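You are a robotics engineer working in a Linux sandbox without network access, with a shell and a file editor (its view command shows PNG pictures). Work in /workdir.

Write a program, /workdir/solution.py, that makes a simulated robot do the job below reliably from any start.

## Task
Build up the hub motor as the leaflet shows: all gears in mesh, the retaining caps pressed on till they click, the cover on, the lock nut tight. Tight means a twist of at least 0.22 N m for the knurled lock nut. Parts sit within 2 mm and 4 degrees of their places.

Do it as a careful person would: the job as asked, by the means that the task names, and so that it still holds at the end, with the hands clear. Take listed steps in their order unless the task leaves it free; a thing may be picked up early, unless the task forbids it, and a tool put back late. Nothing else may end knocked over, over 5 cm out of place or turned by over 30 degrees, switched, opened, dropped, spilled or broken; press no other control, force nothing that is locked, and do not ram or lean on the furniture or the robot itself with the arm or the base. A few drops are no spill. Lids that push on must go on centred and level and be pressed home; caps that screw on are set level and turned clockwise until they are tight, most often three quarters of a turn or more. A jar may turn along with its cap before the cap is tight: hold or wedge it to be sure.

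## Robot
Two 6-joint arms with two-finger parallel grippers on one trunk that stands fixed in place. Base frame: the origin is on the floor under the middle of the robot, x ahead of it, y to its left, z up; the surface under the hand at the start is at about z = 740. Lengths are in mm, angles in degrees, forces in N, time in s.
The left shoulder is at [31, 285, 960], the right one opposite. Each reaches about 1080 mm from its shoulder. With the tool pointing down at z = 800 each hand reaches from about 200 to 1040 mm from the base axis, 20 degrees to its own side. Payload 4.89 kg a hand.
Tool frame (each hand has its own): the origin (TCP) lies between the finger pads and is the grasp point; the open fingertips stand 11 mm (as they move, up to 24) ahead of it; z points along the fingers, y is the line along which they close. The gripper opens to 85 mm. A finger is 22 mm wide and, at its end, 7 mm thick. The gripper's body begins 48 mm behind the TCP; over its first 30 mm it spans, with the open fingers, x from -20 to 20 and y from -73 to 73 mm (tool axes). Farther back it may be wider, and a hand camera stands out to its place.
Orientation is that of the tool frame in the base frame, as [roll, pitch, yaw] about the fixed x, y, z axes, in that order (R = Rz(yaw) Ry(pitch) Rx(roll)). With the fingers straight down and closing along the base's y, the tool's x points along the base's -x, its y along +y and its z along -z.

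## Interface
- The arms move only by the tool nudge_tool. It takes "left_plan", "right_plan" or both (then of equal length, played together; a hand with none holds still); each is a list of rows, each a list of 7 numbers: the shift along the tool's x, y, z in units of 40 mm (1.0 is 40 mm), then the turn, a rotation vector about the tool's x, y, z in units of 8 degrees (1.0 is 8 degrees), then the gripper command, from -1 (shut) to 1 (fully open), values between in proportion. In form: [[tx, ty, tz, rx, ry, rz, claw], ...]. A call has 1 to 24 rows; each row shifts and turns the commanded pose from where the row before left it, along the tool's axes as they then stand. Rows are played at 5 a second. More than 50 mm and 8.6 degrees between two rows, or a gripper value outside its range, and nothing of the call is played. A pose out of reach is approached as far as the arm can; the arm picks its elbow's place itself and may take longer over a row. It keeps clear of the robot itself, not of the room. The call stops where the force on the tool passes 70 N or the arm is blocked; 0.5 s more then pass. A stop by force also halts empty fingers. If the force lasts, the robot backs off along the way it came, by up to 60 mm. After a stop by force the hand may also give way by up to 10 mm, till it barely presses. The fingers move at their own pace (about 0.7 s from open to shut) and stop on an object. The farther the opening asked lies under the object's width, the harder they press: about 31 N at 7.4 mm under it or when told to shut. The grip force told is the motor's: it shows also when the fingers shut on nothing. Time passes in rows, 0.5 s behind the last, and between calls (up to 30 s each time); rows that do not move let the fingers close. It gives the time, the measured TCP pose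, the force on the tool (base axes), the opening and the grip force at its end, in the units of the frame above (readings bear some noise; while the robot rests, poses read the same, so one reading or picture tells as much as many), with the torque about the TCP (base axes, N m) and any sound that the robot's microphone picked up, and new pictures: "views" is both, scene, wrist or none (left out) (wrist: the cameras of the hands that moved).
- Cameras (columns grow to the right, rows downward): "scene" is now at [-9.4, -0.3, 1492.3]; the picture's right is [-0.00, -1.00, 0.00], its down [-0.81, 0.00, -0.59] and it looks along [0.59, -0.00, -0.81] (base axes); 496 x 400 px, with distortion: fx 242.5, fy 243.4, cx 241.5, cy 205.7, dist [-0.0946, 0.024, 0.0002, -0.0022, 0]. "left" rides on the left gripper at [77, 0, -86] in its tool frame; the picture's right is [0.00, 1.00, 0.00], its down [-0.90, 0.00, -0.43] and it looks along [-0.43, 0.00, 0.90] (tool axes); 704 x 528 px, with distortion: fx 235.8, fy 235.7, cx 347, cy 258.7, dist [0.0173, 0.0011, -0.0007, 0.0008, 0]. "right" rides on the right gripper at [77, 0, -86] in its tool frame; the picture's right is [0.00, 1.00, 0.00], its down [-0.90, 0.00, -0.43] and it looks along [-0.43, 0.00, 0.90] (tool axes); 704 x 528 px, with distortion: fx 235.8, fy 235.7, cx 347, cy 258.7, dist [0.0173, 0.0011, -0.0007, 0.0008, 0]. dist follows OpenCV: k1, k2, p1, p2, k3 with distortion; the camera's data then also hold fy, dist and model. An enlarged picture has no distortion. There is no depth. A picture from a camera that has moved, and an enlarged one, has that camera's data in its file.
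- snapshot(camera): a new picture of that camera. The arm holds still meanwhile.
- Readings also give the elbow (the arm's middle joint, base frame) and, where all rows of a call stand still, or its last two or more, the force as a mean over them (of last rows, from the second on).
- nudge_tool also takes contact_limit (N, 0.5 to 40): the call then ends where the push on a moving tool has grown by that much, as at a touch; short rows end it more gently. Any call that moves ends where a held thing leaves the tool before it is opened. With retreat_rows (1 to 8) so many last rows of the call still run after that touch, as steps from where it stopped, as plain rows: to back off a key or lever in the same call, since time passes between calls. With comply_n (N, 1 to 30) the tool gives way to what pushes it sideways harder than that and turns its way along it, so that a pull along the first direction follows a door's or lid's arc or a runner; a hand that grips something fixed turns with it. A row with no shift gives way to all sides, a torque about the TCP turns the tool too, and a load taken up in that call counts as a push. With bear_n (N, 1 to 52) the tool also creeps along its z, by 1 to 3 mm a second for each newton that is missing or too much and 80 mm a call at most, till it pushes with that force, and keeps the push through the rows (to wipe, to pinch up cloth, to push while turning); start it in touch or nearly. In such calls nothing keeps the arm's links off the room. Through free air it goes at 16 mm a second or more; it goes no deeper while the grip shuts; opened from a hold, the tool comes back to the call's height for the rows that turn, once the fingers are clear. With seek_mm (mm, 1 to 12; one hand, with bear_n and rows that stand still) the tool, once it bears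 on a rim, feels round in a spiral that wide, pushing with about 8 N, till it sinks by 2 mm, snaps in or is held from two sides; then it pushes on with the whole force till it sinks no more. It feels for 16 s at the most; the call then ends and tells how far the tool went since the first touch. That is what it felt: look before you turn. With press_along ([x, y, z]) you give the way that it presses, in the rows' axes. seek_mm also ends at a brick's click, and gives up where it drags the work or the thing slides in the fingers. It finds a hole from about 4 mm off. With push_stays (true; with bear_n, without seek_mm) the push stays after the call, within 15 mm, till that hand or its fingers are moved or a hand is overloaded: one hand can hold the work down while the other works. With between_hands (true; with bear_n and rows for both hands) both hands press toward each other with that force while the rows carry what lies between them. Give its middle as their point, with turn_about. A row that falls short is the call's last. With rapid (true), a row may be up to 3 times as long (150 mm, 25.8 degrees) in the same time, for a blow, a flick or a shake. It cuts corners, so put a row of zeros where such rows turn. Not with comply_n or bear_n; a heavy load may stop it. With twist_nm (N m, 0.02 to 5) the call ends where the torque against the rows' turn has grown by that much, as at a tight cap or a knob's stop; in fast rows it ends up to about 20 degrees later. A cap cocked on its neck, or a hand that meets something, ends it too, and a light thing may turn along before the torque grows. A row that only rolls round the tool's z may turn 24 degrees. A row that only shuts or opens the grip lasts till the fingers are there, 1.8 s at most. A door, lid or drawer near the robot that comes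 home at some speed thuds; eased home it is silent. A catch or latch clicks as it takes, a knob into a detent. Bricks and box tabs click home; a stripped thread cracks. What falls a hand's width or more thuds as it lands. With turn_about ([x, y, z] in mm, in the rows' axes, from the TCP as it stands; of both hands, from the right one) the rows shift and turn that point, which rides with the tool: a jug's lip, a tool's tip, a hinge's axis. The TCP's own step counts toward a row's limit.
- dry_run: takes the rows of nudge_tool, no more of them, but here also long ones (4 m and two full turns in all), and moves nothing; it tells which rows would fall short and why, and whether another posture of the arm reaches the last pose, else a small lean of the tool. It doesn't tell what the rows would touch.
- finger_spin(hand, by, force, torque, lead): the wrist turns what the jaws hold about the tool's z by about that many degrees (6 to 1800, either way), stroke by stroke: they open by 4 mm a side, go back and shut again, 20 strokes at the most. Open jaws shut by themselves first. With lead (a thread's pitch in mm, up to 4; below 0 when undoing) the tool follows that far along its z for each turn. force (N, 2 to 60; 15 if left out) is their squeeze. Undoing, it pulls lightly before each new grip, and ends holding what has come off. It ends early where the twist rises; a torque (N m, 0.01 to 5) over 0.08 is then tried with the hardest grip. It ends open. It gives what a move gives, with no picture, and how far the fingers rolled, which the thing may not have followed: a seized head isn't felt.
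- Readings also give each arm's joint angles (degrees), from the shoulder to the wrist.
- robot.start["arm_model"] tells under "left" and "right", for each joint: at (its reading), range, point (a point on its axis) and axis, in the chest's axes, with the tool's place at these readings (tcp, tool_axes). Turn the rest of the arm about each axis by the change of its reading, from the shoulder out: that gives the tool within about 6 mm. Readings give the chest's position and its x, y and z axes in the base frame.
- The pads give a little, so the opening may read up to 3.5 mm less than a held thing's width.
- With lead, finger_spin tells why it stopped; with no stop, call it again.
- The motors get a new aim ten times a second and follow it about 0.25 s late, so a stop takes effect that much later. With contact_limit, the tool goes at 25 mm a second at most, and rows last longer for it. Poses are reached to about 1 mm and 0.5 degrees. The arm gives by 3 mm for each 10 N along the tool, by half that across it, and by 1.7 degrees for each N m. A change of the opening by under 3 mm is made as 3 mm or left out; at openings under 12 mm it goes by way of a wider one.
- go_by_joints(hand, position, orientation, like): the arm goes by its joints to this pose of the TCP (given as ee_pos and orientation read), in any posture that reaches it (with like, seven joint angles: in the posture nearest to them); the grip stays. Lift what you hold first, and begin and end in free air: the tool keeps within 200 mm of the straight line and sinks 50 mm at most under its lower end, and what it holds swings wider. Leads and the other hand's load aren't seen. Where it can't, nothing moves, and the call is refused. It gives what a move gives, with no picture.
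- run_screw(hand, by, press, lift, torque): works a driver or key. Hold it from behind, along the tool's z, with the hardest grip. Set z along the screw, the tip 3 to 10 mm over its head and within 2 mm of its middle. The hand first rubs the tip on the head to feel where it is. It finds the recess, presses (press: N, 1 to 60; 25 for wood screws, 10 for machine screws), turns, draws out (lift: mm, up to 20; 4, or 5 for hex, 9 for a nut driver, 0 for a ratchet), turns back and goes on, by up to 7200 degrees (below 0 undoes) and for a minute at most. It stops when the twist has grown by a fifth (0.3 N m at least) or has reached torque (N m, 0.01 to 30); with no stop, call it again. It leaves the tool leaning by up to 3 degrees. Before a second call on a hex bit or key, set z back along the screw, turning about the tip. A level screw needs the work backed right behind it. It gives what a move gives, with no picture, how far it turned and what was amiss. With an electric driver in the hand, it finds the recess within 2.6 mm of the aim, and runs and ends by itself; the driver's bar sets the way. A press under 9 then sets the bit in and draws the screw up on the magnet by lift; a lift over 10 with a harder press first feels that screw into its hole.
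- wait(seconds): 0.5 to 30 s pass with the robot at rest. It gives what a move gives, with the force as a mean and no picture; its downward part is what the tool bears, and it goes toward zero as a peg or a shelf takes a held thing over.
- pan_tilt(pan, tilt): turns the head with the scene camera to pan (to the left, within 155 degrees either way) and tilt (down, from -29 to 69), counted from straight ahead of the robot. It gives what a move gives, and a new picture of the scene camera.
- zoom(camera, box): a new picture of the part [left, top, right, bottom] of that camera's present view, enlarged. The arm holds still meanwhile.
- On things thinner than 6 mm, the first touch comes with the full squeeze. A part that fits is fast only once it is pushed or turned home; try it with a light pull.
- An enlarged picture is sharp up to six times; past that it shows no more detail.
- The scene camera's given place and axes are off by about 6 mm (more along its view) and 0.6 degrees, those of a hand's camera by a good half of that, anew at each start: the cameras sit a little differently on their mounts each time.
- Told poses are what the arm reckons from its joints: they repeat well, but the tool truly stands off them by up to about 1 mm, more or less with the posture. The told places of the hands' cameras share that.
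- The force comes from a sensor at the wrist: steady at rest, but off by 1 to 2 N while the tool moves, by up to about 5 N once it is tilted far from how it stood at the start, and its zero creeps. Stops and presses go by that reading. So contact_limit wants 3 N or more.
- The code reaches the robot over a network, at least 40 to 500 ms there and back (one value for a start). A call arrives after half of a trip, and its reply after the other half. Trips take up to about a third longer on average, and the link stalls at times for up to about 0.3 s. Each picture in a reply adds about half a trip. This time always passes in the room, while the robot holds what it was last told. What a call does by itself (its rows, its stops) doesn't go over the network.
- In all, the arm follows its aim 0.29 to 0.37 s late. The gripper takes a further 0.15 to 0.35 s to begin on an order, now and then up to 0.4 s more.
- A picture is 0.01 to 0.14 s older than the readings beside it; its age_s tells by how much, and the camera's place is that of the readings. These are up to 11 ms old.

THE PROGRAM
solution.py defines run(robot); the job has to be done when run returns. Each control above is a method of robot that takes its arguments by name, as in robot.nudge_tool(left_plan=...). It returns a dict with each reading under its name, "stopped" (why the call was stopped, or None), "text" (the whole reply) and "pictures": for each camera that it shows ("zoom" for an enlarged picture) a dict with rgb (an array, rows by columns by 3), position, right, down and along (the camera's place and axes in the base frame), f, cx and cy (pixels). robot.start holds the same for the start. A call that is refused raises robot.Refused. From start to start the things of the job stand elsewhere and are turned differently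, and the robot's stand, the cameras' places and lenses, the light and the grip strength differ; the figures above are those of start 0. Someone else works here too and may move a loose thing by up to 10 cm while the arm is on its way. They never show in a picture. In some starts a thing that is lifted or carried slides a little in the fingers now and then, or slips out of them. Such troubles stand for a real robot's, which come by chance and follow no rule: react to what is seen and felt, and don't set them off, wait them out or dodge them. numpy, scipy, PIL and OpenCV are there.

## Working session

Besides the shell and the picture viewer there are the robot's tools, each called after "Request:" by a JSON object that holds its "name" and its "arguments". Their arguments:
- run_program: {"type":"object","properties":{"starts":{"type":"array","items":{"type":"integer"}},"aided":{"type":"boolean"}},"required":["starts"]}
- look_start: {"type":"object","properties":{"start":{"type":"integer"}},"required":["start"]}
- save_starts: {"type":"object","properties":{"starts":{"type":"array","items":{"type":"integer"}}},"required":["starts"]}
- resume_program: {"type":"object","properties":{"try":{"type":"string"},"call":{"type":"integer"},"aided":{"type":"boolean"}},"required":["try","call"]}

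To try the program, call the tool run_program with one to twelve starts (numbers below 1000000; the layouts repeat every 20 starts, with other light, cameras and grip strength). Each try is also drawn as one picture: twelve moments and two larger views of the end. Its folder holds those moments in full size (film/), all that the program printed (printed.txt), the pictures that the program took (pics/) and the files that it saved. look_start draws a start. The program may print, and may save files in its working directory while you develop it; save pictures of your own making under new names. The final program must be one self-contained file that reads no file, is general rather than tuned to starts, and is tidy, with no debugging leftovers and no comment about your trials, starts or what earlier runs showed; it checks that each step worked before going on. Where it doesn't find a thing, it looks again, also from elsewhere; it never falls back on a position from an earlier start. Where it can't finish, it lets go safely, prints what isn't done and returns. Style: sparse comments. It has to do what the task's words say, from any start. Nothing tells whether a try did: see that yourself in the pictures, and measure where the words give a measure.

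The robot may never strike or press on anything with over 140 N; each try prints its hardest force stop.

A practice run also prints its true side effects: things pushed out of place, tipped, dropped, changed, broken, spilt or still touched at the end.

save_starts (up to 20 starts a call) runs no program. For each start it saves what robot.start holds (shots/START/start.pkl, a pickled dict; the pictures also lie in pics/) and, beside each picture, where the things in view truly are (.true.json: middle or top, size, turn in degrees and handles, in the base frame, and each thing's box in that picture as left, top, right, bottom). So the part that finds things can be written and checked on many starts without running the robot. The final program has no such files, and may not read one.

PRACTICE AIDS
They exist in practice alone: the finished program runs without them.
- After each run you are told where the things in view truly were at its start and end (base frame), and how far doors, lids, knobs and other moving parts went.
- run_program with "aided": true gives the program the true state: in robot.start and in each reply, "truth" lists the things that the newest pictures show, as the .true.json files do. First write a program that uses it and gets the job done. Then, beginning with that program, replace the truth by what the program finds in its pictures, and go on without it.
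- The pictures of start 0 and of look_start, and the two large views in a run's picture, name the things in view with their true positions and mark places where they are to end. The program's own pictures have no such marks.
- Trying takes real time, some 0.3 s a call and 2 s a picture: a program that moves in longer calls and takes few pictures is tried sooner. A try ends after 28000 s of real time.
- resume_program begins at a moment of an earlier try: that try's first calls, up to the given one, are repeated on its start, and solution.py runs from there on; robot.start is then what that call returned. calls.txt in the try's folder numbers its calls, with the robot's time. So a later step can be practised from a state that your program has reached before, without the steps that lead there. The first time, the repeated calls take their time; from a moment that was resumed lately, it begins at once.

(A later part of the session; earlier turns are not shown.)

```bash
cd /workdir && sed -n 1,420p solution.py
```

```text
"""Builds up the hub motor: ring gear, sun gear, bearings, planets, caps, cover and lock nut."""
from collections import Counter, namedtuple
from contextlib import suppress
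from itertools import product

import cv2
import numpy as np
from scipy import ndimage
from scipy.optimize import least_squares
from scipy.spatial.transform import Rotation

UP = np.array([0.0, 0.0, 1.0])
TABLE_Z = 740.0

# The hub, in mm; heights count from its plate.
PLATE_OVER_TABLE = 62.0
PLATE_R, LIP_H = 56.7, 1.5
PIN_CIRCLE, PIN_H, AXLE_H = 31.5, 20.0, 56.0

# A round edge of a part: radius, depth under the top, the tone that steps there and the sign of that
# step going outward, the way from the top face to it (0: not by the face), and the half of it that
# shows (1 far, -1 near, 0 all).
Edge = namedtuple('Edge', 'r depth tone sign way side')
Teeth = namedtuple('Teeth', 'n face root mid way')
# `width` and `depth` tell how the jaws take it, `slack` how open its height and tilt are in a fit, `seat` is
# the height of its place, `entry` how far over that it meets the hub and `release` where it is let go.
Part = namedtuple('Part', 'name height r width depth slack seat entry release edges teeth')
RING = Part('ring gear', 12, 56, 9, 9, 3, 0, 2, 0,
            (Edge(55.9, 0.6, 'pale', -1, 0, 1), Edge(55.55, 0, 'pale', -1, 0, -1)), Teeth(66, 53.3, 51.4, 50.3, -1))
SUN = Part('sun gear', 18, 15, 29.5, 12, 0, 0, 56, 7,
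           (Edge(6.96, 0, 'lum', 1, -1, 0),), Teeth(18, 9.5, 11.54, 12.7, 1))
BEARING = Part('ball bearing', 13, 11, 22, 10, 0, 0, 20, 7,
               (Edge(6.03, 0, 'red', 1, 0, 0), Edge(9.07, 0, 'red', -1, 0, 0)), None)
PLANET = Part('planet gear', 14, 19.5, 38.7, 8, 0, 0, 20, 7.5,
              (Edge(12.0, 0, 'lum', 1, -1, 0),), Teeth(24, 14.2, 16.05, 17.1, 1))
CAP = Part('retaining cap', 9, 13, 26, 7, 0, 14.2, 6, 2.2,
           (Edge(12.61, 0.6, 'lum', 1, 0, 1), Edge(12.77, 8.9, 'lum', 1, 0, -1)), None)
COVER = Part('side cover', 41, 63, 35, 13, 0, 2.8, 26, 0,
             (Edge(17.47, 0, 'lum', -1, 0, 0), Edge(62.4, 16.1, 'pale', -1, 0, 0)), None)
NUT = Part('lock nut', 12, 15, 30, 9, 0, 43.8, 12.5, 7.4,
           (Edge(7.13, 0, 'lum', 1, -1, 0), Edge(13.93, 0, 'pale', -1, 1, 0)), None)
ODDMENT = Part('unknown thing', 20, 14, 0, 0, 0, 0, 0, 0, (), None)

Pose = namedtuple('Pose', 'top axis phase support')
Sighting = namedtuple('Sighting', 'part xy score')


def rays(degrees):
    a = np.radians(degrees)
    return np.stack([np.cos(a), np.sin(a), 0 * a], -1)


def circle(n):
    return rays(np.arange(n) * 360 / n)


def wrap(a, period=360.0):
    return (a + period / 2) % period - period / 2


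def tilt_of(axis):
    return np.degrees(np.arccos(min(1.0, abs(axis[2]))))


def tone(rgb, name):
    r, g, b = np.moveaxis(np.log(rgb + 10), -1, 0)
    return {'lum': (r + g + b) / 3, 'pale': b - r, 'red': r - g}[name]


class View:
    """A picture with its camera; `fix` is the camera's shift and turn on its mount."""

    def __init__(self, picture, fix=np.zeros(6)):
        self.image = cv2.GaussianBlur(picture['rgb'].astype('f4'), (0, 0), 0.8)
        self.told_pos = np.array(picture['position'], float)
        self.told_axes = np.array([picture[k] for k in ('right', 'down', 'along')], float).T
        self.f = np.array([picture['f'], picture.get('fy') or picture['f']])
        self.c = np.array([picture['cx'], picture['cy']])
        self.dist = picture.get('dist')
        self.correct(fix)

    def correct(self, fix):
        self.pos = self.told_pos + self.told_axes @ fix[:3]
        self.axes = self.told_axes @ Rotation.from_rotvec(fix[3:], degrees=True).as_matrix()

    def slopes(self, points):
        q = (points - self.pos) @ self.axes
        return q[..., :2] / np.maximum(q[..., 2:], 1e-3)

    def project(self, points):
        s = self.slopes(points)
        if self.dist is not None:
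            r2 = np.minimum((s ** 2).sum(-1, keepdims=True), 4)
            s = s * (1 + r2 * (self.dist[0] + r2 * self.dist[1]))
        return s * self.f + self.c

    def sample(self, points):
        uv = self.project(points).astype('f4')
        return cv2.remap(self.image, uv[..., 0], uv[..., 1], cv2.INTER_LINEAR, borderValue=(np.nan,) * 3)

    def radii(self, pixels, centre, axis=UP):
        """How far from `centre` these pixels lie in the plane through it."""
        d = np.c_[(pixels - self.c) / self.f, np.ones(len(pixels))] @ self.axes.T
        hits = self.pos + d * (((centre - self.pos) @ axis) / (d @ axis))[:, None]
        return np.linalg.norm(hits - centre, axis=1)


def grid(centre, half, res):
    gx, gy = (np.arange(-int(h / res), int(h / res) + 1) * res for h in np.broadcast_to(half, 2))
    return centre + np.stack(np.broadcast_arrays(gx[:, None], gy[None, :], 0.0), -1)


def around(plane, r, n=12):
    """The map as it is r cells away, in each of n directions."""
    return np.stack([np.roll(plane, tuple(-np.round(r * u[:2]).astype(int)), (0, 1)) for u in circle(n)])


def spot_hub(view):
    """The bright plate within its dark lip: rough middle and score."""
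    points = grid(np.array([600.0, 0.0, TABLE_Z + PLATE_OVER_TABLE]), (330, 450), 3.0)
    lum = tone(view.sample(points), 'lum')
    step = np.nan_to_num(around(lum, 17, 24) - around(lum, 20.7, 24))
    score = np.sort(step, 0)[2:12].mean(0)
    return points[np.unravel_index(score.argmax(), score.shape)], score.max()


def colours(view, points, hub):
    """Maps of how the colour differs from the bare table's, and where the table can be seen."""
    level = np.log(view.sample(points) + 6)
    sx, sy = np.moveaxis(view.slopes(points), -1, 0)
    seen = framed = np.isfinite(level[..., 0]) & ((sy < 0.12) | (abs(sx) < 0.24) & (sy < 0.6))
    for r, h in ((78, -50), (78, -25), (78, -10), (66, 2), (66, 30), (20, 45), (18, 68)):
        k = (view.pos[2] - points[0, 0, 2]) / (view.pos[2] - hub[2] - h)
        seen = seen & (np.linalg.norm(points[..., :2] - view.pos[:2] - k * (hub - view.pos)[:2], axis=-1) > k * r)
    rg, gb = level[..., 0] - level[..., 1], level[..., 1] - level[..., 2]
    wood = seen & (rg + gb >= np.percentile((rg + gb)[seen], 30))
    lum, rg, gb = (np.where(seen, m - np.median(m[wood]), 0) for m in (level[..., 1], rg, gb))
    return dict(lum=lum, pale=-(rg + gb) / 0.42, red=(rg - np.maximum(gb, 0)) / 0.35, gold=(gb - rg / 2) / 0.5,
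                other=np.hypot(rg, gb) / 0.3, seen=seen, framed=framed)


def apart(a, b):
    """Whether two sightings can be two things."""
    distance = np.linalg.norm(a.xy - b.xy)
    if ODDMENT in (a.part, b.part):
        return distance > a.part.r + b.part.r
    return distance > 20 or (a.part is RING) != (b.part is RING)


def spot_parts(view, centre, half, hub):
    """Loose parts on the table, a test for places in clear view, and points on the leaflet's foot."""
    res = 1.25
    points = grid(np.r_[centre[:2], hub[2] - PLATE_OVER_TABLE + 13], half, res)
    low, high = colours(view, points, hub), colours(view, points + 14 * UP, hub)

    def at(name, r, maps=low):
        return around(maps[name], r / res)

    def all_round(*rings):
        return np.partition(np.minimum(np.min(rings, 0), 1), 4, axis=0)[:4].mean(0)

    def some(ring):
        return np.clip(ring, 0, 1).mean(0)

    def clutter(r, maps=low):
        return np.clip(np.sort(at('other', r, maps), 0)[8] - 0.25, 0, 1)

    darker = np.clip((np.median(at('lum', 22), 0) - at('lum', 5).max(0)) / 0.5, 0, 1)
    bored = np.clip((at('lum', 14) - at('lum', 8.5)).mean(0) / 0.2, 0, 1)
    scores = {
        RING: all_round(at('pale', 53.5)) - clutter(63) - clutter(35),
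        SUN: (all_round(at('gold', 9.5)) + some(at('gold', 4)) + some(at('gold', 13))) / 2.4
        - some(at('gold', 22)) - clutter(26),
        BEARING: all_round(at('red', 7.6) / 0.75) - clutter(20),
        PLANET: all_round(at('pale', 14.5) / 0.55) * bored - clutter(29),
        CAP: all_round(at('pale', 9), at('pale', 4)) * darker - clutter(22) - 0.3 * some(at('pale', 16)),
        COVER: all_round(at('pale', 30, high), at('pale', 59, high)) - 0.5 * some(at('pale', 67, high))
        - 0.5 * clutter(76, high),
        NUT: all_round(at('pale', 9.5), at('pale', 12)) - clutter(19)
        - np.clip(at('pale', 2.5).mean(0) - 0.4, 0, 1),
        ODDMENT: 0.4 * some(np.r_[at('other', 2), at('other', 5)] / 0.5) - 0.5 * clutter(26),
    }
    peaks = []
    for part, score in scores.items():
        score = cv2.GaussianBlur(score.astype('f4'), (0, 0), 0.8)
        for at_peak in zip(*np.nonzero((score == ndimage.maximum_filter(score, 25)) & (score > 0.35))):
            peaks.append(Sighting(part, points[at_peak][:2], float(score[at_peak])))
    found = []
    for s in sorted(peaks, key=lambda s: -s.score):
        if all(apart(s, t) for t in found):
            found.append(s)

    to_frame, to_hub = (ndimage.distance_transform_edt(np.pad(low[k], 1))[1:-1, 1:-1] * res for k in ('framed', 'seen'))

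    def in_view(s):
        i, j = np.round((s.xy - points[0, 0, :2]) / res).astype(int)
        inside = 0 <= i < to_hub.shape[0] and 0 <= j < to_hub.shape[1]
        return inside and to_frame[i, j] > s.part.r + 8 and to_hub[i, j] > s.part.r - 3

    paper = (low['pale'] > 0.3) & (low['lum'] > -0.4) & (points[..., 0] > hub[0] + 130)
    paper = cv2.morphologyEx(paper.astype('u1'), cv2.MORPH_CLOSE, np.ones((3, 3)))
    paper = cv2.morphologyEx(paper, cv2.MORPH_OPEN, np.ones((3, 45)), borderValue=0)
    first = paper.argmax(0)
    foot = [points[i, j] for j, i in enumerate(first) if i > 3 and low['seen'][i - 3, j]]
    foot = [view.pos + (p - view.pos) * (1 + 13 / (view.pos[2] - p[2])) for p in foot[::4]]
    return found, in_view, foot


def arc(view, centre, side, n):
    u = circle(n)
    away = (centre - view.pos)[:2]
    return u[side * (u[:, :2] @ away) >= 0.15 * abs(side) * np.linalg.norm(away)]


def locate(view, edges, top, reach):
    """The best match of round edges within `reach` of `top`, at its height."""
    res = 0.5 if edges[0].r > 30 else 0.25
    m = int(reach / res)
    score = 0
    for e in edges:
        plane = tone(view.sample(grid(top - e.depth * UP, reach + e.r + 2, res)), e.tone)
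        gx, gy = (np.nan_to_num(g) / 0.02 for g in np.gradient(cv2.GaussianBlur(plane, (0, 0), 1.0)))
        for u in arc(view, top, e.side, 72):
            i, j = len(plane) // 2 - m + np.round(u[:2] * e.r / res).astype(int)
            x, y = (g[i:i + 2 * m + 1, j:j + 2 * m + 1] for g in (gx, gy))
            score = score + np.tanh(e.sign * (x * u[0] + y * u[1])) - 0.5 * np.tanh(abs(x * u[1] - y * u[0]))
    i, j = np.unravel_index(score.argmax(), score.shape)
    return top + [(i - m) * res, (j - m) * res, 0]


def edge_pixels(view, edge, top, frame, spokes, reach):
    """Where the edge crosses each spoke: the first step away from the top face, or the strongest."""
    u = spokes @ frame.T
    step = (edge.way or 1) * (0.12 if edge.r > 30 else 0.06)
    m = int(reach / abs(step)) + 3
    r = edge.r + np.arange(-m, m + 1) * step
    centre = top - edge.depth * frame[:, 2]
    across = np.cross(frame[:, 2], u)[:, None]
    rgb = np.mean([view.sample(centre + k * across + u[:, None] * r[:, None]) for k in np.linspace(-.35, .35, 5)], 0)
    level = np.log(rgb + 10) if edge.way else tone(rgb, edge.tone)
    slope = np.nan_to_num((level[:, 4:] - level[:, :-4]) / (4 * step))
    slope = np.sqrt((slope ** 2).mean(2)) if edge.way else edge.sign * slope
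    before, mid, after = slope[:, :-2], slope[:, 1:-1], slope[:, 2:]
    least = np.maximum(0.15 if edge.way else 0.08, 0.15 * slope.max(1, keepdims=True))
    peak = (mid >= before) & (mid > after) & (mid > least)
    k = (peak if edge.way else peak * mid).argmax(1)
    before, mid, after = (a[np.arange(len(k)), k] for a in (before, mid, after))
    r = r[k + 3] + step * np.clip((before - after) / (2 * np.minimum(before - 2 * mid + after, -1e-6)), -1, 1)
    return view.project(centre + u * r[:, None])[peak.any(1)]


def tooth_phase(view, teeth, top, frame):
    """The bearing of one tooth, in degrees."""
    angles = np.arange(teeth.n * 12) * 30 / teeth.n
    u = (rays(angles) @ frame.T)[:, None]
    mid, face = (np.log(view.sample(top + u * (r + np.linspace(-0.4, 0.4, 5))[:, None]).mean(1) + 10)
                 for r in (teeth.mid, teeth.face))
    alike = np.nan_to_num(np.exp(-((mid - face) ** 2).sum(1) / 0.03))
    return np.degrees(np.angle((alike * np.exp(1j * teeth.n * np.radians(angles))).sum())) / teeth.n


def refine(view, part, top, axis, slack):
    """Fits the part's edges; `slack` tells how far its height (mm) and tilt (degrees) are open."""
    def frame(x):
        return Rotation.from_rotvec([x[3], x[4], 0], degrees=True).as_matrix()

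    def misfit(x):
        normal = frame(x)[:, 2]
        errors = [(view.radii(pixels, x[:3] - e.depth * normal, normal) - e.r) / (1 + e.r / 50) for e, pixels in found]
        return np.concatenate(errors + [0.1 * (x - guess)[2:] / max(slack, 1)])

    guess = np.r_[top, Rotation.align_vectors([axis], [UP])[0].as_rotvec(degrees=True)[:2]]
    x, phase, teeth = guess, 0.0, part.teeth
    for window in (1.3, 0.9, 0.6, 0.5):
        marks = [(e, arc(view, x[:3], e.side, 96)) for e in part.edges]
        if teeth and window < 1:
            phase = tooth_phase(view, teeth, x[:3], frame(x))
            gaps = rays(phase + (np.arange(teeth.n) + 0.5) * 360 / teeth.n).repeat(48 // teeth.n + 1, 0)
            marks.append((Edge(teeth.root, 0, 'lum', 0, teeth.way, 0), gaps))
        found = [(e, edge_pixels(view, e, x[:3], frame(x), spokes, window * (1 + e.r / 50))) for e, spokes in marks]
        free = 5 if slack and window < 1 else 2
        fit = least_squares(lambda y: misfit(np.r_[y, x[free:]]), x[:free],
                            loss='cauchy', f_scale=window / 6, max_nfev=20)
        x = np.r_[fit.x, x[free:]]
    support = np.exp(-(fit.fun[:-3] / 0.2) ** 2).sum() / sum(len(spokes) for _, spokes in marks)
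    return Pose(x[:3], frame(x)[:, 2], phase, support)


def measure(view, part, top, reach, slack=0):
    """The pose of an upright part whose top is within `reach` of `top`."""
    top = locate(view, part.edges, top, reach)
    away = (top - view.pos) * [1, 1, 0]
    away /= np.linalg.norm(away)
    return max((refine(view, part, top + k * away, UP, slack) for k in (0, 1, -1)), key=lambda pose: pose.support)


def shows(view, part, top):
    """Whether the part is seen upright with its top at this point."""
    pose = refine(view, part, top, UP, 0)
    return pose.support > (0.25 if part is RING else 0.4) and np.linalg.norm(pose.top - top) < 2


def upside_down(view, top):
    """Whether the cap here shows its hole."""
    hole, face = (tone(view.sample(top + r * circle(24)[None]), 'lum') for r in (2.5, 8))
    return np.median(face) - np.percentile(hole, 25) > 0.3


def calibrate(views, hub):
    """The camera's place on its mount, the hub's middle and the misfit, from views of the plate's edge."""
    def misfit(x):
        centre, errors = np.r_[x[6:], hub[2]], []
        for view, pixels in zip(views, outlines):
            view.correct(x[:6])
            errors.append(np.maximum(view.radii(pixels, centre), view.radii(pixels, centre + LIP_H * UP)) - PLATE_R)
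        return np.concatenate(errors)

    edge = Edge(PLATE_R, 0, 'lum', -1, 0, 0)
    x = np.r_[np.zeros(6), hub[:2]]
    for reach, window in ((20, 8), (8, 4), (4, 2)):
        outlines = [edge_pixels(v, edge, locate(v, [edge], hub, reach), np.eye(3), circle(120), window) for v in views]
        x = least_squares(misfit, x, loss='soft_l1', f_scale=0.2).x
        hub, error = np.r_[x[6:], hub[2]], np.median(abs(misfit(x)))
    return x[:6], hub, error


def pin_angle(views, hub):
    """The bearing of a pin: where the outlines of all three match best."""
    angles = np.arange(-60, 60, 0.1)
    score = 0
    for view in views:
        for turn in (0, 120, 240):
            feet = hub + PIN_CIRCLE * rays(angles + turn)
            side = np.cross(feet - view.pos, UP)
            side /= np.linalg.norm(side, axis=1, keepdims=True)
            axis = feet[:, None] + np.linspace(2, PIN_H - 2, 9)[:, None] * UP
            for way in (1, -1):
                inner, outer = (tone(view.sample(axis + way * r * side[:, None]), 'lum') for r in (3.5, 4.5))
                score = score + np.tanh(np.nan_to_num(outer - inner) / 0.3).sum(1)
    return angles[ndimage.gaussian_filter1d(score, 4, mode='wrap').argmax()]


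# What a part at any tilt is told by: the grain that is blurred away, the least score that counts, its side (radius,
# depths of both rims under the top) and the circles on its faces (radius, depth, the way that face looks).
Outline = namedtuple('Outline', 'grain least side circles')
OUTLINES = {
    RING: Outline(1.2, 0.52, (56, 0, 12), [(51.5, 0, 1), (51.5, 12, -1)]),
    SUN: Outline(1.3, 0.55, (13.8, 0, 18), [(7, 0, 1), (7, 18, -1)]),
    BEARING: Outline(0.3, 0.46, (11, 0, 13), [(6, 0, 1), (9, 0, 1), (6, 13, -1), (9, 13, -1)]),
    PLANET: Outline(1.5, 0.55, (18, 0, 14), [(12, 0, 1), (12, 14, -1)]),
    CAP: Outline(0.3, 0.5, (12.8, 0, 9), []),
    COVER: Outline(0.3, 0.38, (62.5, 16, 41), [(17.5, 0, 1), (7, 0, 1)]),
    NUT: Outline(1.0, 0.45, (14.6, 0, 12), [(7.1, 0, 1), (7.1, 12, -1)]),
}


def unit(v):
    return v / np.maximum(np.linalg.norm(v, axis=-1, keepdims=True), 1e-9)


def half_height(part, axes):
    """How far a part with its axis this way reaches under its middle."""
    return part.r * np.linalg.norm(axes[..., :2], axis=-1) + part.height / 2 * abs(axes[..., 2])


def edge_field(view, centre, blur, grain):
    """Per pixel, the way across the edge there, as a vector of twice its angle."""
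    mm = view.f[0] / np.linalg.norm(centre - view.pos)
    grain = mm * max(grain, blur / 3)
    gy, gx = np.gradient(cv2.GaussianBlur(np.log(view.image + 10), (0, 0), grain) * grain / 0.03, axis=(0, 1))
    field = np.stack([(gx * gx - gy * gy).mean(2), (2 * gx * gy).mean(2)], -1)
    field /= 1 + np.linalg.norm(field, axis=-1, keepdims=True)
    return cv2.GaussianBlur(field.astype('f4'), (0, 0), blur * mm)


def outline_match(view, field, part, middles, axes, n):
    """For each pose, how much of the part's outline lies along edges, and how much of it shows."""
    (radius, first, last), circles = OUTLINES[part].side, OUTLINES[part].circles
    tops, axes = ((v @ view.axes).astype('f4') for v in (middles + axes * part.height / 2 - view.pos, axes))
    side = unit(np.cross(axes, tops))
    near = np.cross(axes, side)
    facing = -(axes * unit(tops)).sum(1, keepdims=True)
    c, s = rays((np.arange(n) + 0.5) * 360 / n).T[:2, None, :, None].astype('f4')
    out, along = c * near[:, None] + s * side[:, None], c * side[:, None] - s * near[:, None]
    pieces = [((tops - depth * axes)[:, None] + r * out, along,
               np.maximum(np.clip(5 * way * facing, 0, 1), (r == radius) & (c[..., 0] > 0)))
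              for r, depth, way in [(radius, first, 1), (radius, last, -1)] + circles]
    pieces += [((tops - depth * axes + way * radius * side)[:, None], axes[:, None],
                np.sqrt(abs(1 - facing ** 2)) * (last - first) * n / 19 / radius)
               for depth in np.linspace(first, last, 5)[1:-1].tolist() for way in (1, -1)]
    points, tangents, weights = (np.concatenate(column, 1) for column in zip(*pieces))
    slopes = points[..., :2] / points[..., 2:]
    tx, ty = np.moveaxis(tangents[..., :2] - slopes * tangents[..., 2:], -1, 0)
    found = cv2.remap(field, (slopes * view.f + view.c).astype('f4'), None, cv2.INTER_LINEAR)
    length = np.hypot(tx, ty) + 1e-6
    agree = (found[..., 0] * (ty * ty - tx * tx) - found[..., 1] * 2 * tx * ty) / length
    return np.array([(agree * weights).sum(1), (length * weights).sum(1)])


def find_pose(views, part, xy, hub, taken):
    """The middle and axis of a part that lies near `xy` in any way, but not at a `taken` place, and their score."""
    def narrow(middles, axes, stages):
        for blur, keep, n in stages:
            off, lift = np.linalg.norm((middles - hub)[:, :2], axis=1), middles[:, 2] - half_height(part, axes) - table
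            possible = (lift > -4) & np.where(off < 66, middles[:, 2] > hub[2], (off > 70) & (lift < 45))
            for place in taken:
                beside = np.linalg.norm((middles - place)[:, :2], axis=1) > part.r
                possible &= beside | (middles[:, 2] - place[2] > part.height - 2)
            middles, axes = middles[possible], axes[possible]
            fields = [edge_field(view, np.r_[xy, table + 30], blur * size, OUTLINES[part].grain) for view in views]
            scores = np.concatenate([
                np.divide(*sum(outline_match(view, field, part, middles[i:i + 4000], axes[i:i + 4000], n)
                               for view, field in zip(views, fields))) for i in range(0, len(axes), 4000)])
            best = np.argsort(-scores)[:keep].repeat(10)
            noise = rng.normal(size=(2, len(best), 3)) * blur * size * rng.uniform(0, 1.6, (len(best), 1))
            noise[:, ::10] = 0
            middles, axes = middles[best] + noise[0], unit(axes[best] + noise[1] / part.r)
        return middles[0], axes[0], scores.max()

    rng = np.random.default_rng(0)
```

```bash
cd /workdir && sed -n 420,820p solution.py
```

```text
    rng = np.random.default_rng(0)
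    table, size, count = hub[2] - PLATE_OVER_TABLE, 1 + part.r / 16, 600000
    stages = [(1, 4000, 12), (1, 2000, 12), (0.6, 1000, 16), (0.4, 400, 24)] + [(0.25, 150, 24)] * 4
    places, axes = xy + rng.uniform(-70, 70, (count, 2)), unit(rng.normal(size=(count, 3)))
    axes[:, 2] = abs(axes[:, 2])
    anyhow = narrow(np.c_[places, table + half_height(part, axes) + rng.uniform(-3, 95, count)], axes, stages)
    places, axes = places[::4], unit(axes[::4] * [1, 1, 0])
    ground = np.where(np.linalg.norm(places - hub[:2], axis=1) < 66, hub[2], table)
    on_rim = narrow(np.c_[places, ground + part.r], axes, stages[2:])
    return max(anyhow, on_rim, key=lambda found: found[2])


class Trouble(Exception):
    """A step that cannot be done."""


class Lost(Exception):
    """The held part has left the fingers."""


def down(yaw):
    """Fingers down; at yaw 0 the camera is on the robot's side."""
    return Rotation.from_euler('z', yaw, degrees=True).as_matrix() @ np.diag([-1.0, 1.0, -1.0])


def pitched(degrees):
    """A lean of the tool that raises its camera."""
    return Rotation.from_euler('y', degrees, degrees=True).as_matrix()


def tips(opening):
    """How far the fingertips stand ahead of the TCP."""
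    return np.interp(opening, [0, 15, 30, 45, 60, 85], [23.8, 24.1, 23.4, 21.5, 18.9, 10.7])


class Arm:
    def __init__(self, robot, side):
        self.robot, self.side, self.sign = robot, side, 1 if side == 'left' else -1
        self.claw, self.fix, self.hub, self.table = 1.0, np.zeros(6), None, None
        self.held_width, self.heard = 0, ''
        self.read(robot.start)
        self.camera = View(robot.start['pictures'][side])
        self.first_pos, self.first_rot = self.pos, self.rot

    def set_pose(self, pos, rot):
        self.pos, self.rot = pos, rot
        self.yaw = self.turn_near(np.degrees(np.arctan2(-rot[0, 1], rot[1, 1])), pos)

    def read(self, reply):
        self.set_pose(np.array(reply[self.side + '_ee_pos'], float),
                      Rotation.from_euler('xyz', reply[self.side + '_orientation'], degrees=True).as_matrix())
        self.opening = reply[self.side + '_opening']
        self.heard += str(reply.get('heard') or '')
        if self.opening < self.held_width - 4:
            self.held_width = 0
            raise Lost
        return reply

    def distance(self, point):
        return np.hypot(point[0] - 60, point[1] - 420 * self.sign)

    def overreach(self, tcp, rot):
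        """By how much the wrist would be too near the shoulder or too far from it, at the table."""
        return max(0, abs(self.distance(tcp - 250 * rot[:, 2]) - 595) - 295)

    def neutral(self, point):
        """The yaw at which the wrist is in the middle of its range over this point."""
        bearing = np.arctan2(point[1] - 420 * self.sign, point[0] - 60)
        return np.degrees(bearing + self.sign * np.arcsin(min(1, 133 / self.distance(point))))

    def turn_near(self, yaw, point, period=360):
        return self.neutral(point) + wrap(yaw - self.neutral(point), period)

    def play(self, rows, **options):
        """True if all rows ran."""
        for i in range(0, len(rows), 24):
            if self.read(self.robot.nudge_tool(**{self.side + '_plan': rows[i:i + 24]}, **options))['stopped']:
                return False
        return True

    def still(self, n):
        return [[0.0] * 6 + [self.claw]] * n

    def move(self, pos, yaw=None, lean=np.eye(3), step=40, settle=0, **options):
        """A straight move; `lean` tilts the tool from upright, and with no yaw it keeps its orientation."""
        shift = np.round(pos - self.pos)
        spin, tilt = 0.0, np.zeros(3)
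        if yaw is not None:
            spin = np.round(2 * (yaw - self.yaw)) / 2
            tilt = Rotation.from_matrix(self.rot.T @ down(self.yaw) @ lean).as_rotvec(degrees=True)
            tilt = tilt * (abs(tilt) > 0.4)
        n = int(max(1, np.ceil(np.linalg.norm(shift) / step), np.ceil((abs(spin) + np.linalg.norm(tilt)) / 8)))
        rows, rot = [], self.rot
        for k in np.arange(1, n + 1) / n:
            after = (Rotation.from_euler('z', k * spin, degrees=True).as_matrix() @ self.rot
                     @ Rotation.from_rotvec(k * tilt, degrees=True).as_matrix())
            turn = Rotation.from_matrix(rot.T @ after).as_rotvec(degrees=True)
            rows.append(np.r_[rot.T @ shift / n / 40, turn / 8, self.claw].tolist())
            rot = after
        return self.play(rows + self.still(settle), **options)

    def rise(self, z, **options):
        return self.pos[2] > z - 1 or self.move(np.r_[self.pos[:2], z], **options)

    def grip(self, opening):
        self.held_width = 0
        self.claw = float(np.clip(opening / 42.5 - 1, -1, 1))
        self.play(self.still(3))

    def wring(self, limit):
        """One slow clockwise stroke with the hardest grip; True if the twist has reached the limit."""
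        opening = self.opening
        self.grip(0)
        reached = not self.play([[0, 0, 0, 0, 0, 0.25, self.claw]] * 48, twist_nm=limit)
        self.grip(opening)
        return reached

    def zoom(self, box):
        view = View(self.robot.zoom(camera=self.side, box=[int(v) for v in box])['pictures']['zoom'], self.fix)
        turn = view.told_axes @ self.camera.told_axes.T
        self.set_pose(view.told_pos + turn @ (self.first_pos - self.camera.told_pos), turn @ self.first_rot)
        return view

    def look(self, point, half):
        """An enlarged view of what lies within `half` of a point."""
        camera = self.camera
        camera.correct(self.fix)
        point = self.first_pos + self.first_rot @ self.rot.T @ (point - self.pos)
        height, width = camera.image.shape[:2]
        size = np.clip(half * camera.f[0] / ((point - camera.pos) @ camera.axes[:, 2]), 44, height / 2)
        size = size * np.r_[width / height, 1]
        middle = np.clip(camera.project(point), size, [width, height] - size)
        return self.zoom(np.r_[middle - size, middle + size])


class Hold:
    """A part in the fingers: its top and axis in the tool's frame, and a tooth's bearing from the hand's yaw."""

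    def __init__(self, arm, part, top):
        self.arm, self.part, self.origin, self.trail = arm, part, top, []
        view = arm.look(top, part.r + 16)
        pose = measure(view, part, top, 8, part.slack)
        free = refine(view, part, pose.top, UP, 5)
        self.bias, self.support = arm.rot.T @ (free.top - pose.top), pose.support
        self.note(pose.top, UP, pose.phase)

    def note(self, top, axis, phase):
        rot = self.arm.rot
        self.offset, self.phase = rot.T @ (top - self.arm.pos), phase - self.arm.yaw
        self.axis = rot.T @ axis if tilt_of(rot.T @ axis) > 3 else -UP

    @property
    def top(self):
        return self.arm.pos + self.arm.rot @ self.offset

    def check(self):
        """Looks whether the part has slid in the fingers; True if it is still held well enough to go on."""
        arm, part = self.arm, self.part
        view = arm.look(self.top, part.r + 16)
        top, axis = self.top, arm.rot @ self.axis
        pose = refine(view, part, top, axis, part.slack)
        if pose.support > 0.6 * self.support and np.linalg.norm((pose.top - top)[:2]) < 0.5 + part.slack / 4:
            self.phase = pose.phase - arm.yaw
            return True
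        pose = max((measure(view, part, top - k * UP, 10, 5) for k in (0, 3, 6)), key=lambda p: p.support)
        if pose.support < 0.7 * self.support:
            arm.play(arm.still(1))
            return False
        self.note(pose.top - arm.rot @ self.bias, pose.axis, pose.phase)
        return tilt_of(self.axis) < 12 and abs(self.offset[0]) < 8 and self.offset[2] < tips(part.width) - 2.5

    def bring(self, top, yaw, **options):
        """Moves the part's top to this point, with the part upright."""
        lean = Rotation.align_vectors([-UP], [self.axis])[0].as_matrix()
        return self.arm.move(top - down(yaw) @ lean @ self.offset, yaw, lean, **options)

    def aim(self, top, yaw):
        for _ in range(3):
            self.bring(top, yaw, settle=2)
            if np.abs(self.top - top)[:2].max() < 0.6:
                break

    def lower(self, z, force):
        """Lowers the part's top to this height or till it touches; returns how much is missing."""
        if self.top[2] > z + 0.5:
            self.arm.move(self.arm.pos + (z - self.top[2]) * UP, step=1.5, settle=2, contact_limit=force)
        return self.top[2] - z

    def sink(self, z):
        """Lowers the part to this height, feeling for the way in where it catches."""
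        arm = self.arm
        rests = self.part in (RING, COVER, NUT)
        for attempt, force in enumerate((7, 12, 10, 10)):
            if attempt > 1 and self.part is PLANET:
                self.jiggle(4 * attempt - 4)
            elif attempt == 2:
                arm.play(arm.still(5), bear_n=8, seek_mm=4)
            if self.lower(z - 1.5 * rests, force) < 1.3 + 2 * rests or 'snap' in arm.heard:
                if self.part is BEARING:
                    arm.rise(arm.pos[2] + z - self.top[2], contact_limit=15)
                return True
        return False

    def jiggle(self, degrees):
        """Turns a gear to and fro and round a small circle under a light push."""
        k = np.arange(17) / 16
        path = np.c_[rays(720 * k)[:, :2] * np.sin(np.pi * k)[:, None] / 40, np.minimum(k * 16, 1) / 20,
                     0 * k, 0 * k, np.sin(2 * np.pi * k) * degrees / 8]
        self.arm.play([step + [self.arm.claw] for step in np.diff(path, axis=0).tolist()])


TRAVEL, WORK_RADIUS = 190.0, 600.0
NUT_PITCH, NUT_SNUG, NUT_LIMIT = 1.25, 0.24, 0.6
STEPS = [(RING, None), (SUN, None), *product((BEARING, PLANET, CAP), range(3)), (COVER, None), (NUT, None)]


def hand_hull(opening):
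    """Points on the hand and on the camera's line of sight, in the tool's frame."""
    fingers = ((11, 7, 0), (11, 13, 7), (12, 17, 16), (14, 22, 25), (15, 26, 35), (16, 31, 45), (18, 35, 58))
    corners = [(k * x, opening / 2 + y, h) for x, thick, h in fingers
               for k in ((0, 1) if h else (0, 0.5, 1)) for y in np.linspace(0, thick, 2 + thick // 14)]
    corners += [(20, 0, 70), (20, 40, 70), (20, 73, 70), (55, 25, 105), (38, 25, 120), (55, 30, 200), (70, 50, 280)]
    points = [(sx * x, sy * y, h) for x, y, h in corners for sx in (1, -1) for sy in (1, -1)]
    points += [(x, y, 105) for x in (65, 82, 98) for y in (-14, 0, 14)]
    points += [(15 + 62 * k, 0, 10 + 130 * k) for k in (0.2, 0.4, 0.6, 0.8)]
    return np.unique(points, axis=0) * [1, 1, -1] + tips(opening) * UP


def grasp_point(part, top, rot, axis=UP):
    """Where the TCP takes a part: across its middle, or the ring gear by its wall."""
    return top - (part.depth - 3) * axis + rot @ [0, -52 * (part is RING), 3 - tips(part.width)]


def bearing_of(vector):
    return np.degrees(np.arctan2(vector[1], vector[0]))


class Bench:
    """The two arms, and what they have seen of the hub and of the things round it."""

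    def __init__(self, robot):
        self.robot = robot
        self.arms = [Arm(robot, 'left'), Arm(robot, 'right')]
        self.hub, self.pins = None, None
        self.sightings, self.misses, self.fitted, self.foot = [], [], set(), np.zeros((0, 3))

    def nearest_arm(self, xy):
        return min(self.arms, key=lambda a: a.distance(xy))

    def seat(self, hub, part, k):
        """Where a part's top belongs; `k` numbers its pin, if it goes on one."""
        return hub + (part.seat + part.height) * UP + (0 if k is None else PIN_CIRCLE * rays(self.pins[k]))

    def park(self, arm):
        arm.rise(TABLE_Z + TRAVEL)
        arm.move(np.array([450, 450 * arm.sign, TABLE_Z + 320]), 0)

    def travel(self, arm, pos, yaw, lean=np.eye(3)):
        """Takes a hand to a pose, over everything on the table and with the other hand away."""
        other = self.arms[arm is self.arms[0]]
        if other.pos[1] * other.sign < 440 or other.pos[2] < TABLE_Z + 310:
            self.park(other)
        safe = TABLE_Z + TRAVEL
        arm.rise(safe)
        arm.move(np.r_[pos[:2], max(safe, pos[2])], yaw, lean, settle=3 * int(pos[2] >= safe))
        if pos[2] < safe:
            arm.move(pos, yaw, lean, settle=3)

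    def find_hub(self):
        pictures = self.robot.start['pictures']
        for attempt in range(3):
            if attempt:
                arm = self.arms[attempt - 1]
                self.travel(arm, np.array([560, 120 * arm.sign, TABLE_Z + 330]), 0)
                pictures = self.robot.snapshot(camera=arm.side)['pictures']
            self.hub, score = max((spot_hub(View(p)) for p in pictures.values()), key=lambda found: found[1])
            if score > 0.5:
                return
        raise Trouble('the hub was not found')

    def learn_hub(self, arm):
        """Calibrates the hand's camera on the hub and feels the height of its axle."""
        for _ in range(3):
            hub, views = self.hub, []
            neutral = arm.neutral(hub)
            self.travel(arm, hub + 170 * UP, neutral)
            for turn, shift in ((0, (0, 0, 170)), (0, (50, 0, 130)), (0, (0, 60, 130)), (0, (0, -60, 130)),
                                (90, (0, 0, 95)), (-90, (0, 0, 95)), (0, (0, 0, 95))):
                arm.move(hub + shift, neutral + turn, settle=3)
                views.append(arm.look(hub + 10 * UP, 76))
            _, hub, _ = calibrate(views, hub)
            arm.grip(0)
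            arm.move(hub + (AXLE_H + tips(0) + 10) * UP, neutral)
            touched = not arm.move(hub + (AXLE_H + tips(0) - 10) * UP, step=1, contact_limit=4)
            hub[2] = arm.pos[2] - tips(0) - AXLE_H
            arm.rise(hub[2] + 130)
            arm.grip(85)
            fix, hub, error = calibrate(views, hub)
            if touched and error < 0.2:
                arm.fix, arm.hub, arm.table = fix, hub, hub[2] - PLATE_OVER_TABLE
                self.hub, self.pins = hub, pin_angle(views, hub) + np.array([0, 120, -120])
                return
            self.hub = np.r_[hub[:2], self.hub[2]]
        raise Trouble('the hub could not be measured')

    def survey(self, arm, xy, height):
        """Looks down from over this place and brings the list of loose parts up to date."""
        self.travel(arm, np.r_[xy, arm.table + height], 0)
        if arm.claw < 1:
            arm.grip(85)
        view = arm.zoom([160, 30, 544, 318] if height > TRAVEL else [171, 60, 523, 324])
        half = (270, 380) if height > TRAVEL else (180, 220)
        found, in_view, foot = spot_parts(view, arm.pos + [15, 0, 0], half, arm.hub)
        self.foot = np.r_[self.foot, np.reshape(foot, (-1, 3))]
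        found = [s for s in found if in_view(s) and np.linalg.norm(s.xy - self.hub[:2]) < WORK_RADIUS
                 and self.leaflet_gap(np.r_[s.xy, 0][None]) > 5]
        self.sightings = found + [s for s in self.sightings if not in_view(s) and all(apart(s, t) for t in found)]
        return found

    def lookout(self, xy):
        """Where the hand goes to see this place with the hub out of the way."""
        away = xy - self.hub[:2]
        distance = np.linalg.norm(away)
        return xy + [60, 0] + 25 * away / distance if distance < 150 else xy

    def misses_at(self, part, xy):
        return sum(m.part is part and np.linalg.norm(m.xy - xy) < 15 for m in self.misses)

    def find(self, part, goal):
        """A fresh sighting of such a part on the table, best one near `goal`; None if there is none."""
        def merit(s):
            return min(s.score, 0.7) - 0.12 * self.misses_at(part, s.xy)

        places = [(dx, dy) for dy in (200, -200, 400, -400) for dx in (-130, 120)] + [(-230, 0), (130, 0)]
        for _ in range(30):
            known = [s for s in self.sightings if s.part is part and merit(s) > 0.3]
            if known:
                best = max(known, key=lambda s: merit(s) - np.linalg.norm(s.xy - goal) / 5000)
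                for shift in ([0, 0], [45, 25]):
                    for s in self.survey(self.nearest_arm(best.xy), self.lookout(best.xy) + shift, TRAVEL):
                        if s.part is part and merit(s) > 0.3 and np.linalg.norm(s.xy - best.xy) < 25:
                            return s
                self.sightings = [s for s in self.sightings if s is not best]
            elif places:
                xy = self.hub[:2] + places.pop(0)
                self.survey(self.nearest_arm(xy), xy, 320)
        return None

    def leaflet_gap(self, points):
        """How far points (x, y, height over the table) stay from the leaflet, which leans back."""
        behind = self.foot[abs(self.foot[:, 1] - self.hub[1]) < 150]
        if len(behind) < 5:
            return np.inf
        foot = self.foot[abs(self.foot[:, 0] - np.median(behind[:, 0])) < 18]
        slope, x0 = np.polyfit(foot[:, 1], foot[:, 0], 1)
        x, y, height = points.T
        return np.max([x0 + slope * y + 0.5 * height - x, foot[:, 1].min() - y, y - foot[:, 1].max()], 0).min()

    def gaps(self, points, but=None):
        """The room that each point (x, y, height over the table) has from all things but the sighting `but`."""
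        hub, plate = self.hub[:2], PLATE_OVER_TABLE
        posts = [(hub, 0, 77, plate - 2), (hub, 0, 60, plate), (hub, 0, 7, plate + AXLE_H)]
        posts += [(hub + PIN_CIRCLE * u[:2], 0, 4, plate + PIN_H) for u in rays(self.pins)]
        posts += [(hub + 71 * u[:2], 0, 28, 21) for u in rays(self.pins[0] + np.array([45, 135, 225, 315]))]
        posts += [(hub + 81 * u[:2], 0, 15, 8) for u in rays(self.pins[0] + np.array([0, 180]))]
        things = [(part, self.seat(self.hub, part, k)[:2], plate + part.seat + part.height) for part, k in self.fitted]
        things += [(s.part, s.xy, s.part.height) for s in self.sightings if not but or apart(s, but)]
        for part, xy, h in things:
            if part is COVER:
                posts += [(xy, 0, 18, h), (xy, 0, part.r, h - 16)]
            else:
                posts.append((xy, 50 * (part is RING), part.r, h))
        room = np.inf
        for xy, inner, outer, h in posts:
            off = np.linalg.norm(points[:, :2] - xy, axis=1)
            room = np.minimum(room, np.max([off - outer, inner - off - 99 * (not inner), points[:, 2] - h], 0))
        return room

    def spot_stray(self, arm, part, xy, taken):
        """Looks at a place from four sides; the middle and axis of such a part there, or None."""
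        views = []
        for yaw in arm.neutral(xy) + np.array([-135, -45, 45, 135]):
            self.travel(arm, np.r_[xy, arm.table + 260] - 50 * rays(yaw), yaw)
            if arm.claw < 1:
                arm.grip(85)
            views.append(arm.look(np.r_[xy, arm.table + 40], 90 + part.r))
        taken = taken + [self.seat(arm.hub, *step) - part.height / 2 * UP for step in self.fitted if step[0] is part]
        middle, axis, score = find_pose(views, part, xy, arm.hub, taken)
        if part is not COVER and axis[2] < 0:
            axis = -axis
        if part is CAP and sum(upside_down(view, middle + CAP.height / 2 * axis) for view in views) > 1:
            axis = -axis
        return (middle, axis) if score > OUTLINES[part].least else None


class Job(Bench):
    """The steps of the work."""

    def __init__(self, robot):
        super().__init__(robot)
        self.last_arm, self.ring_phase, self.sun_phase, self.tried = None, 0.0, 0.0, []
```

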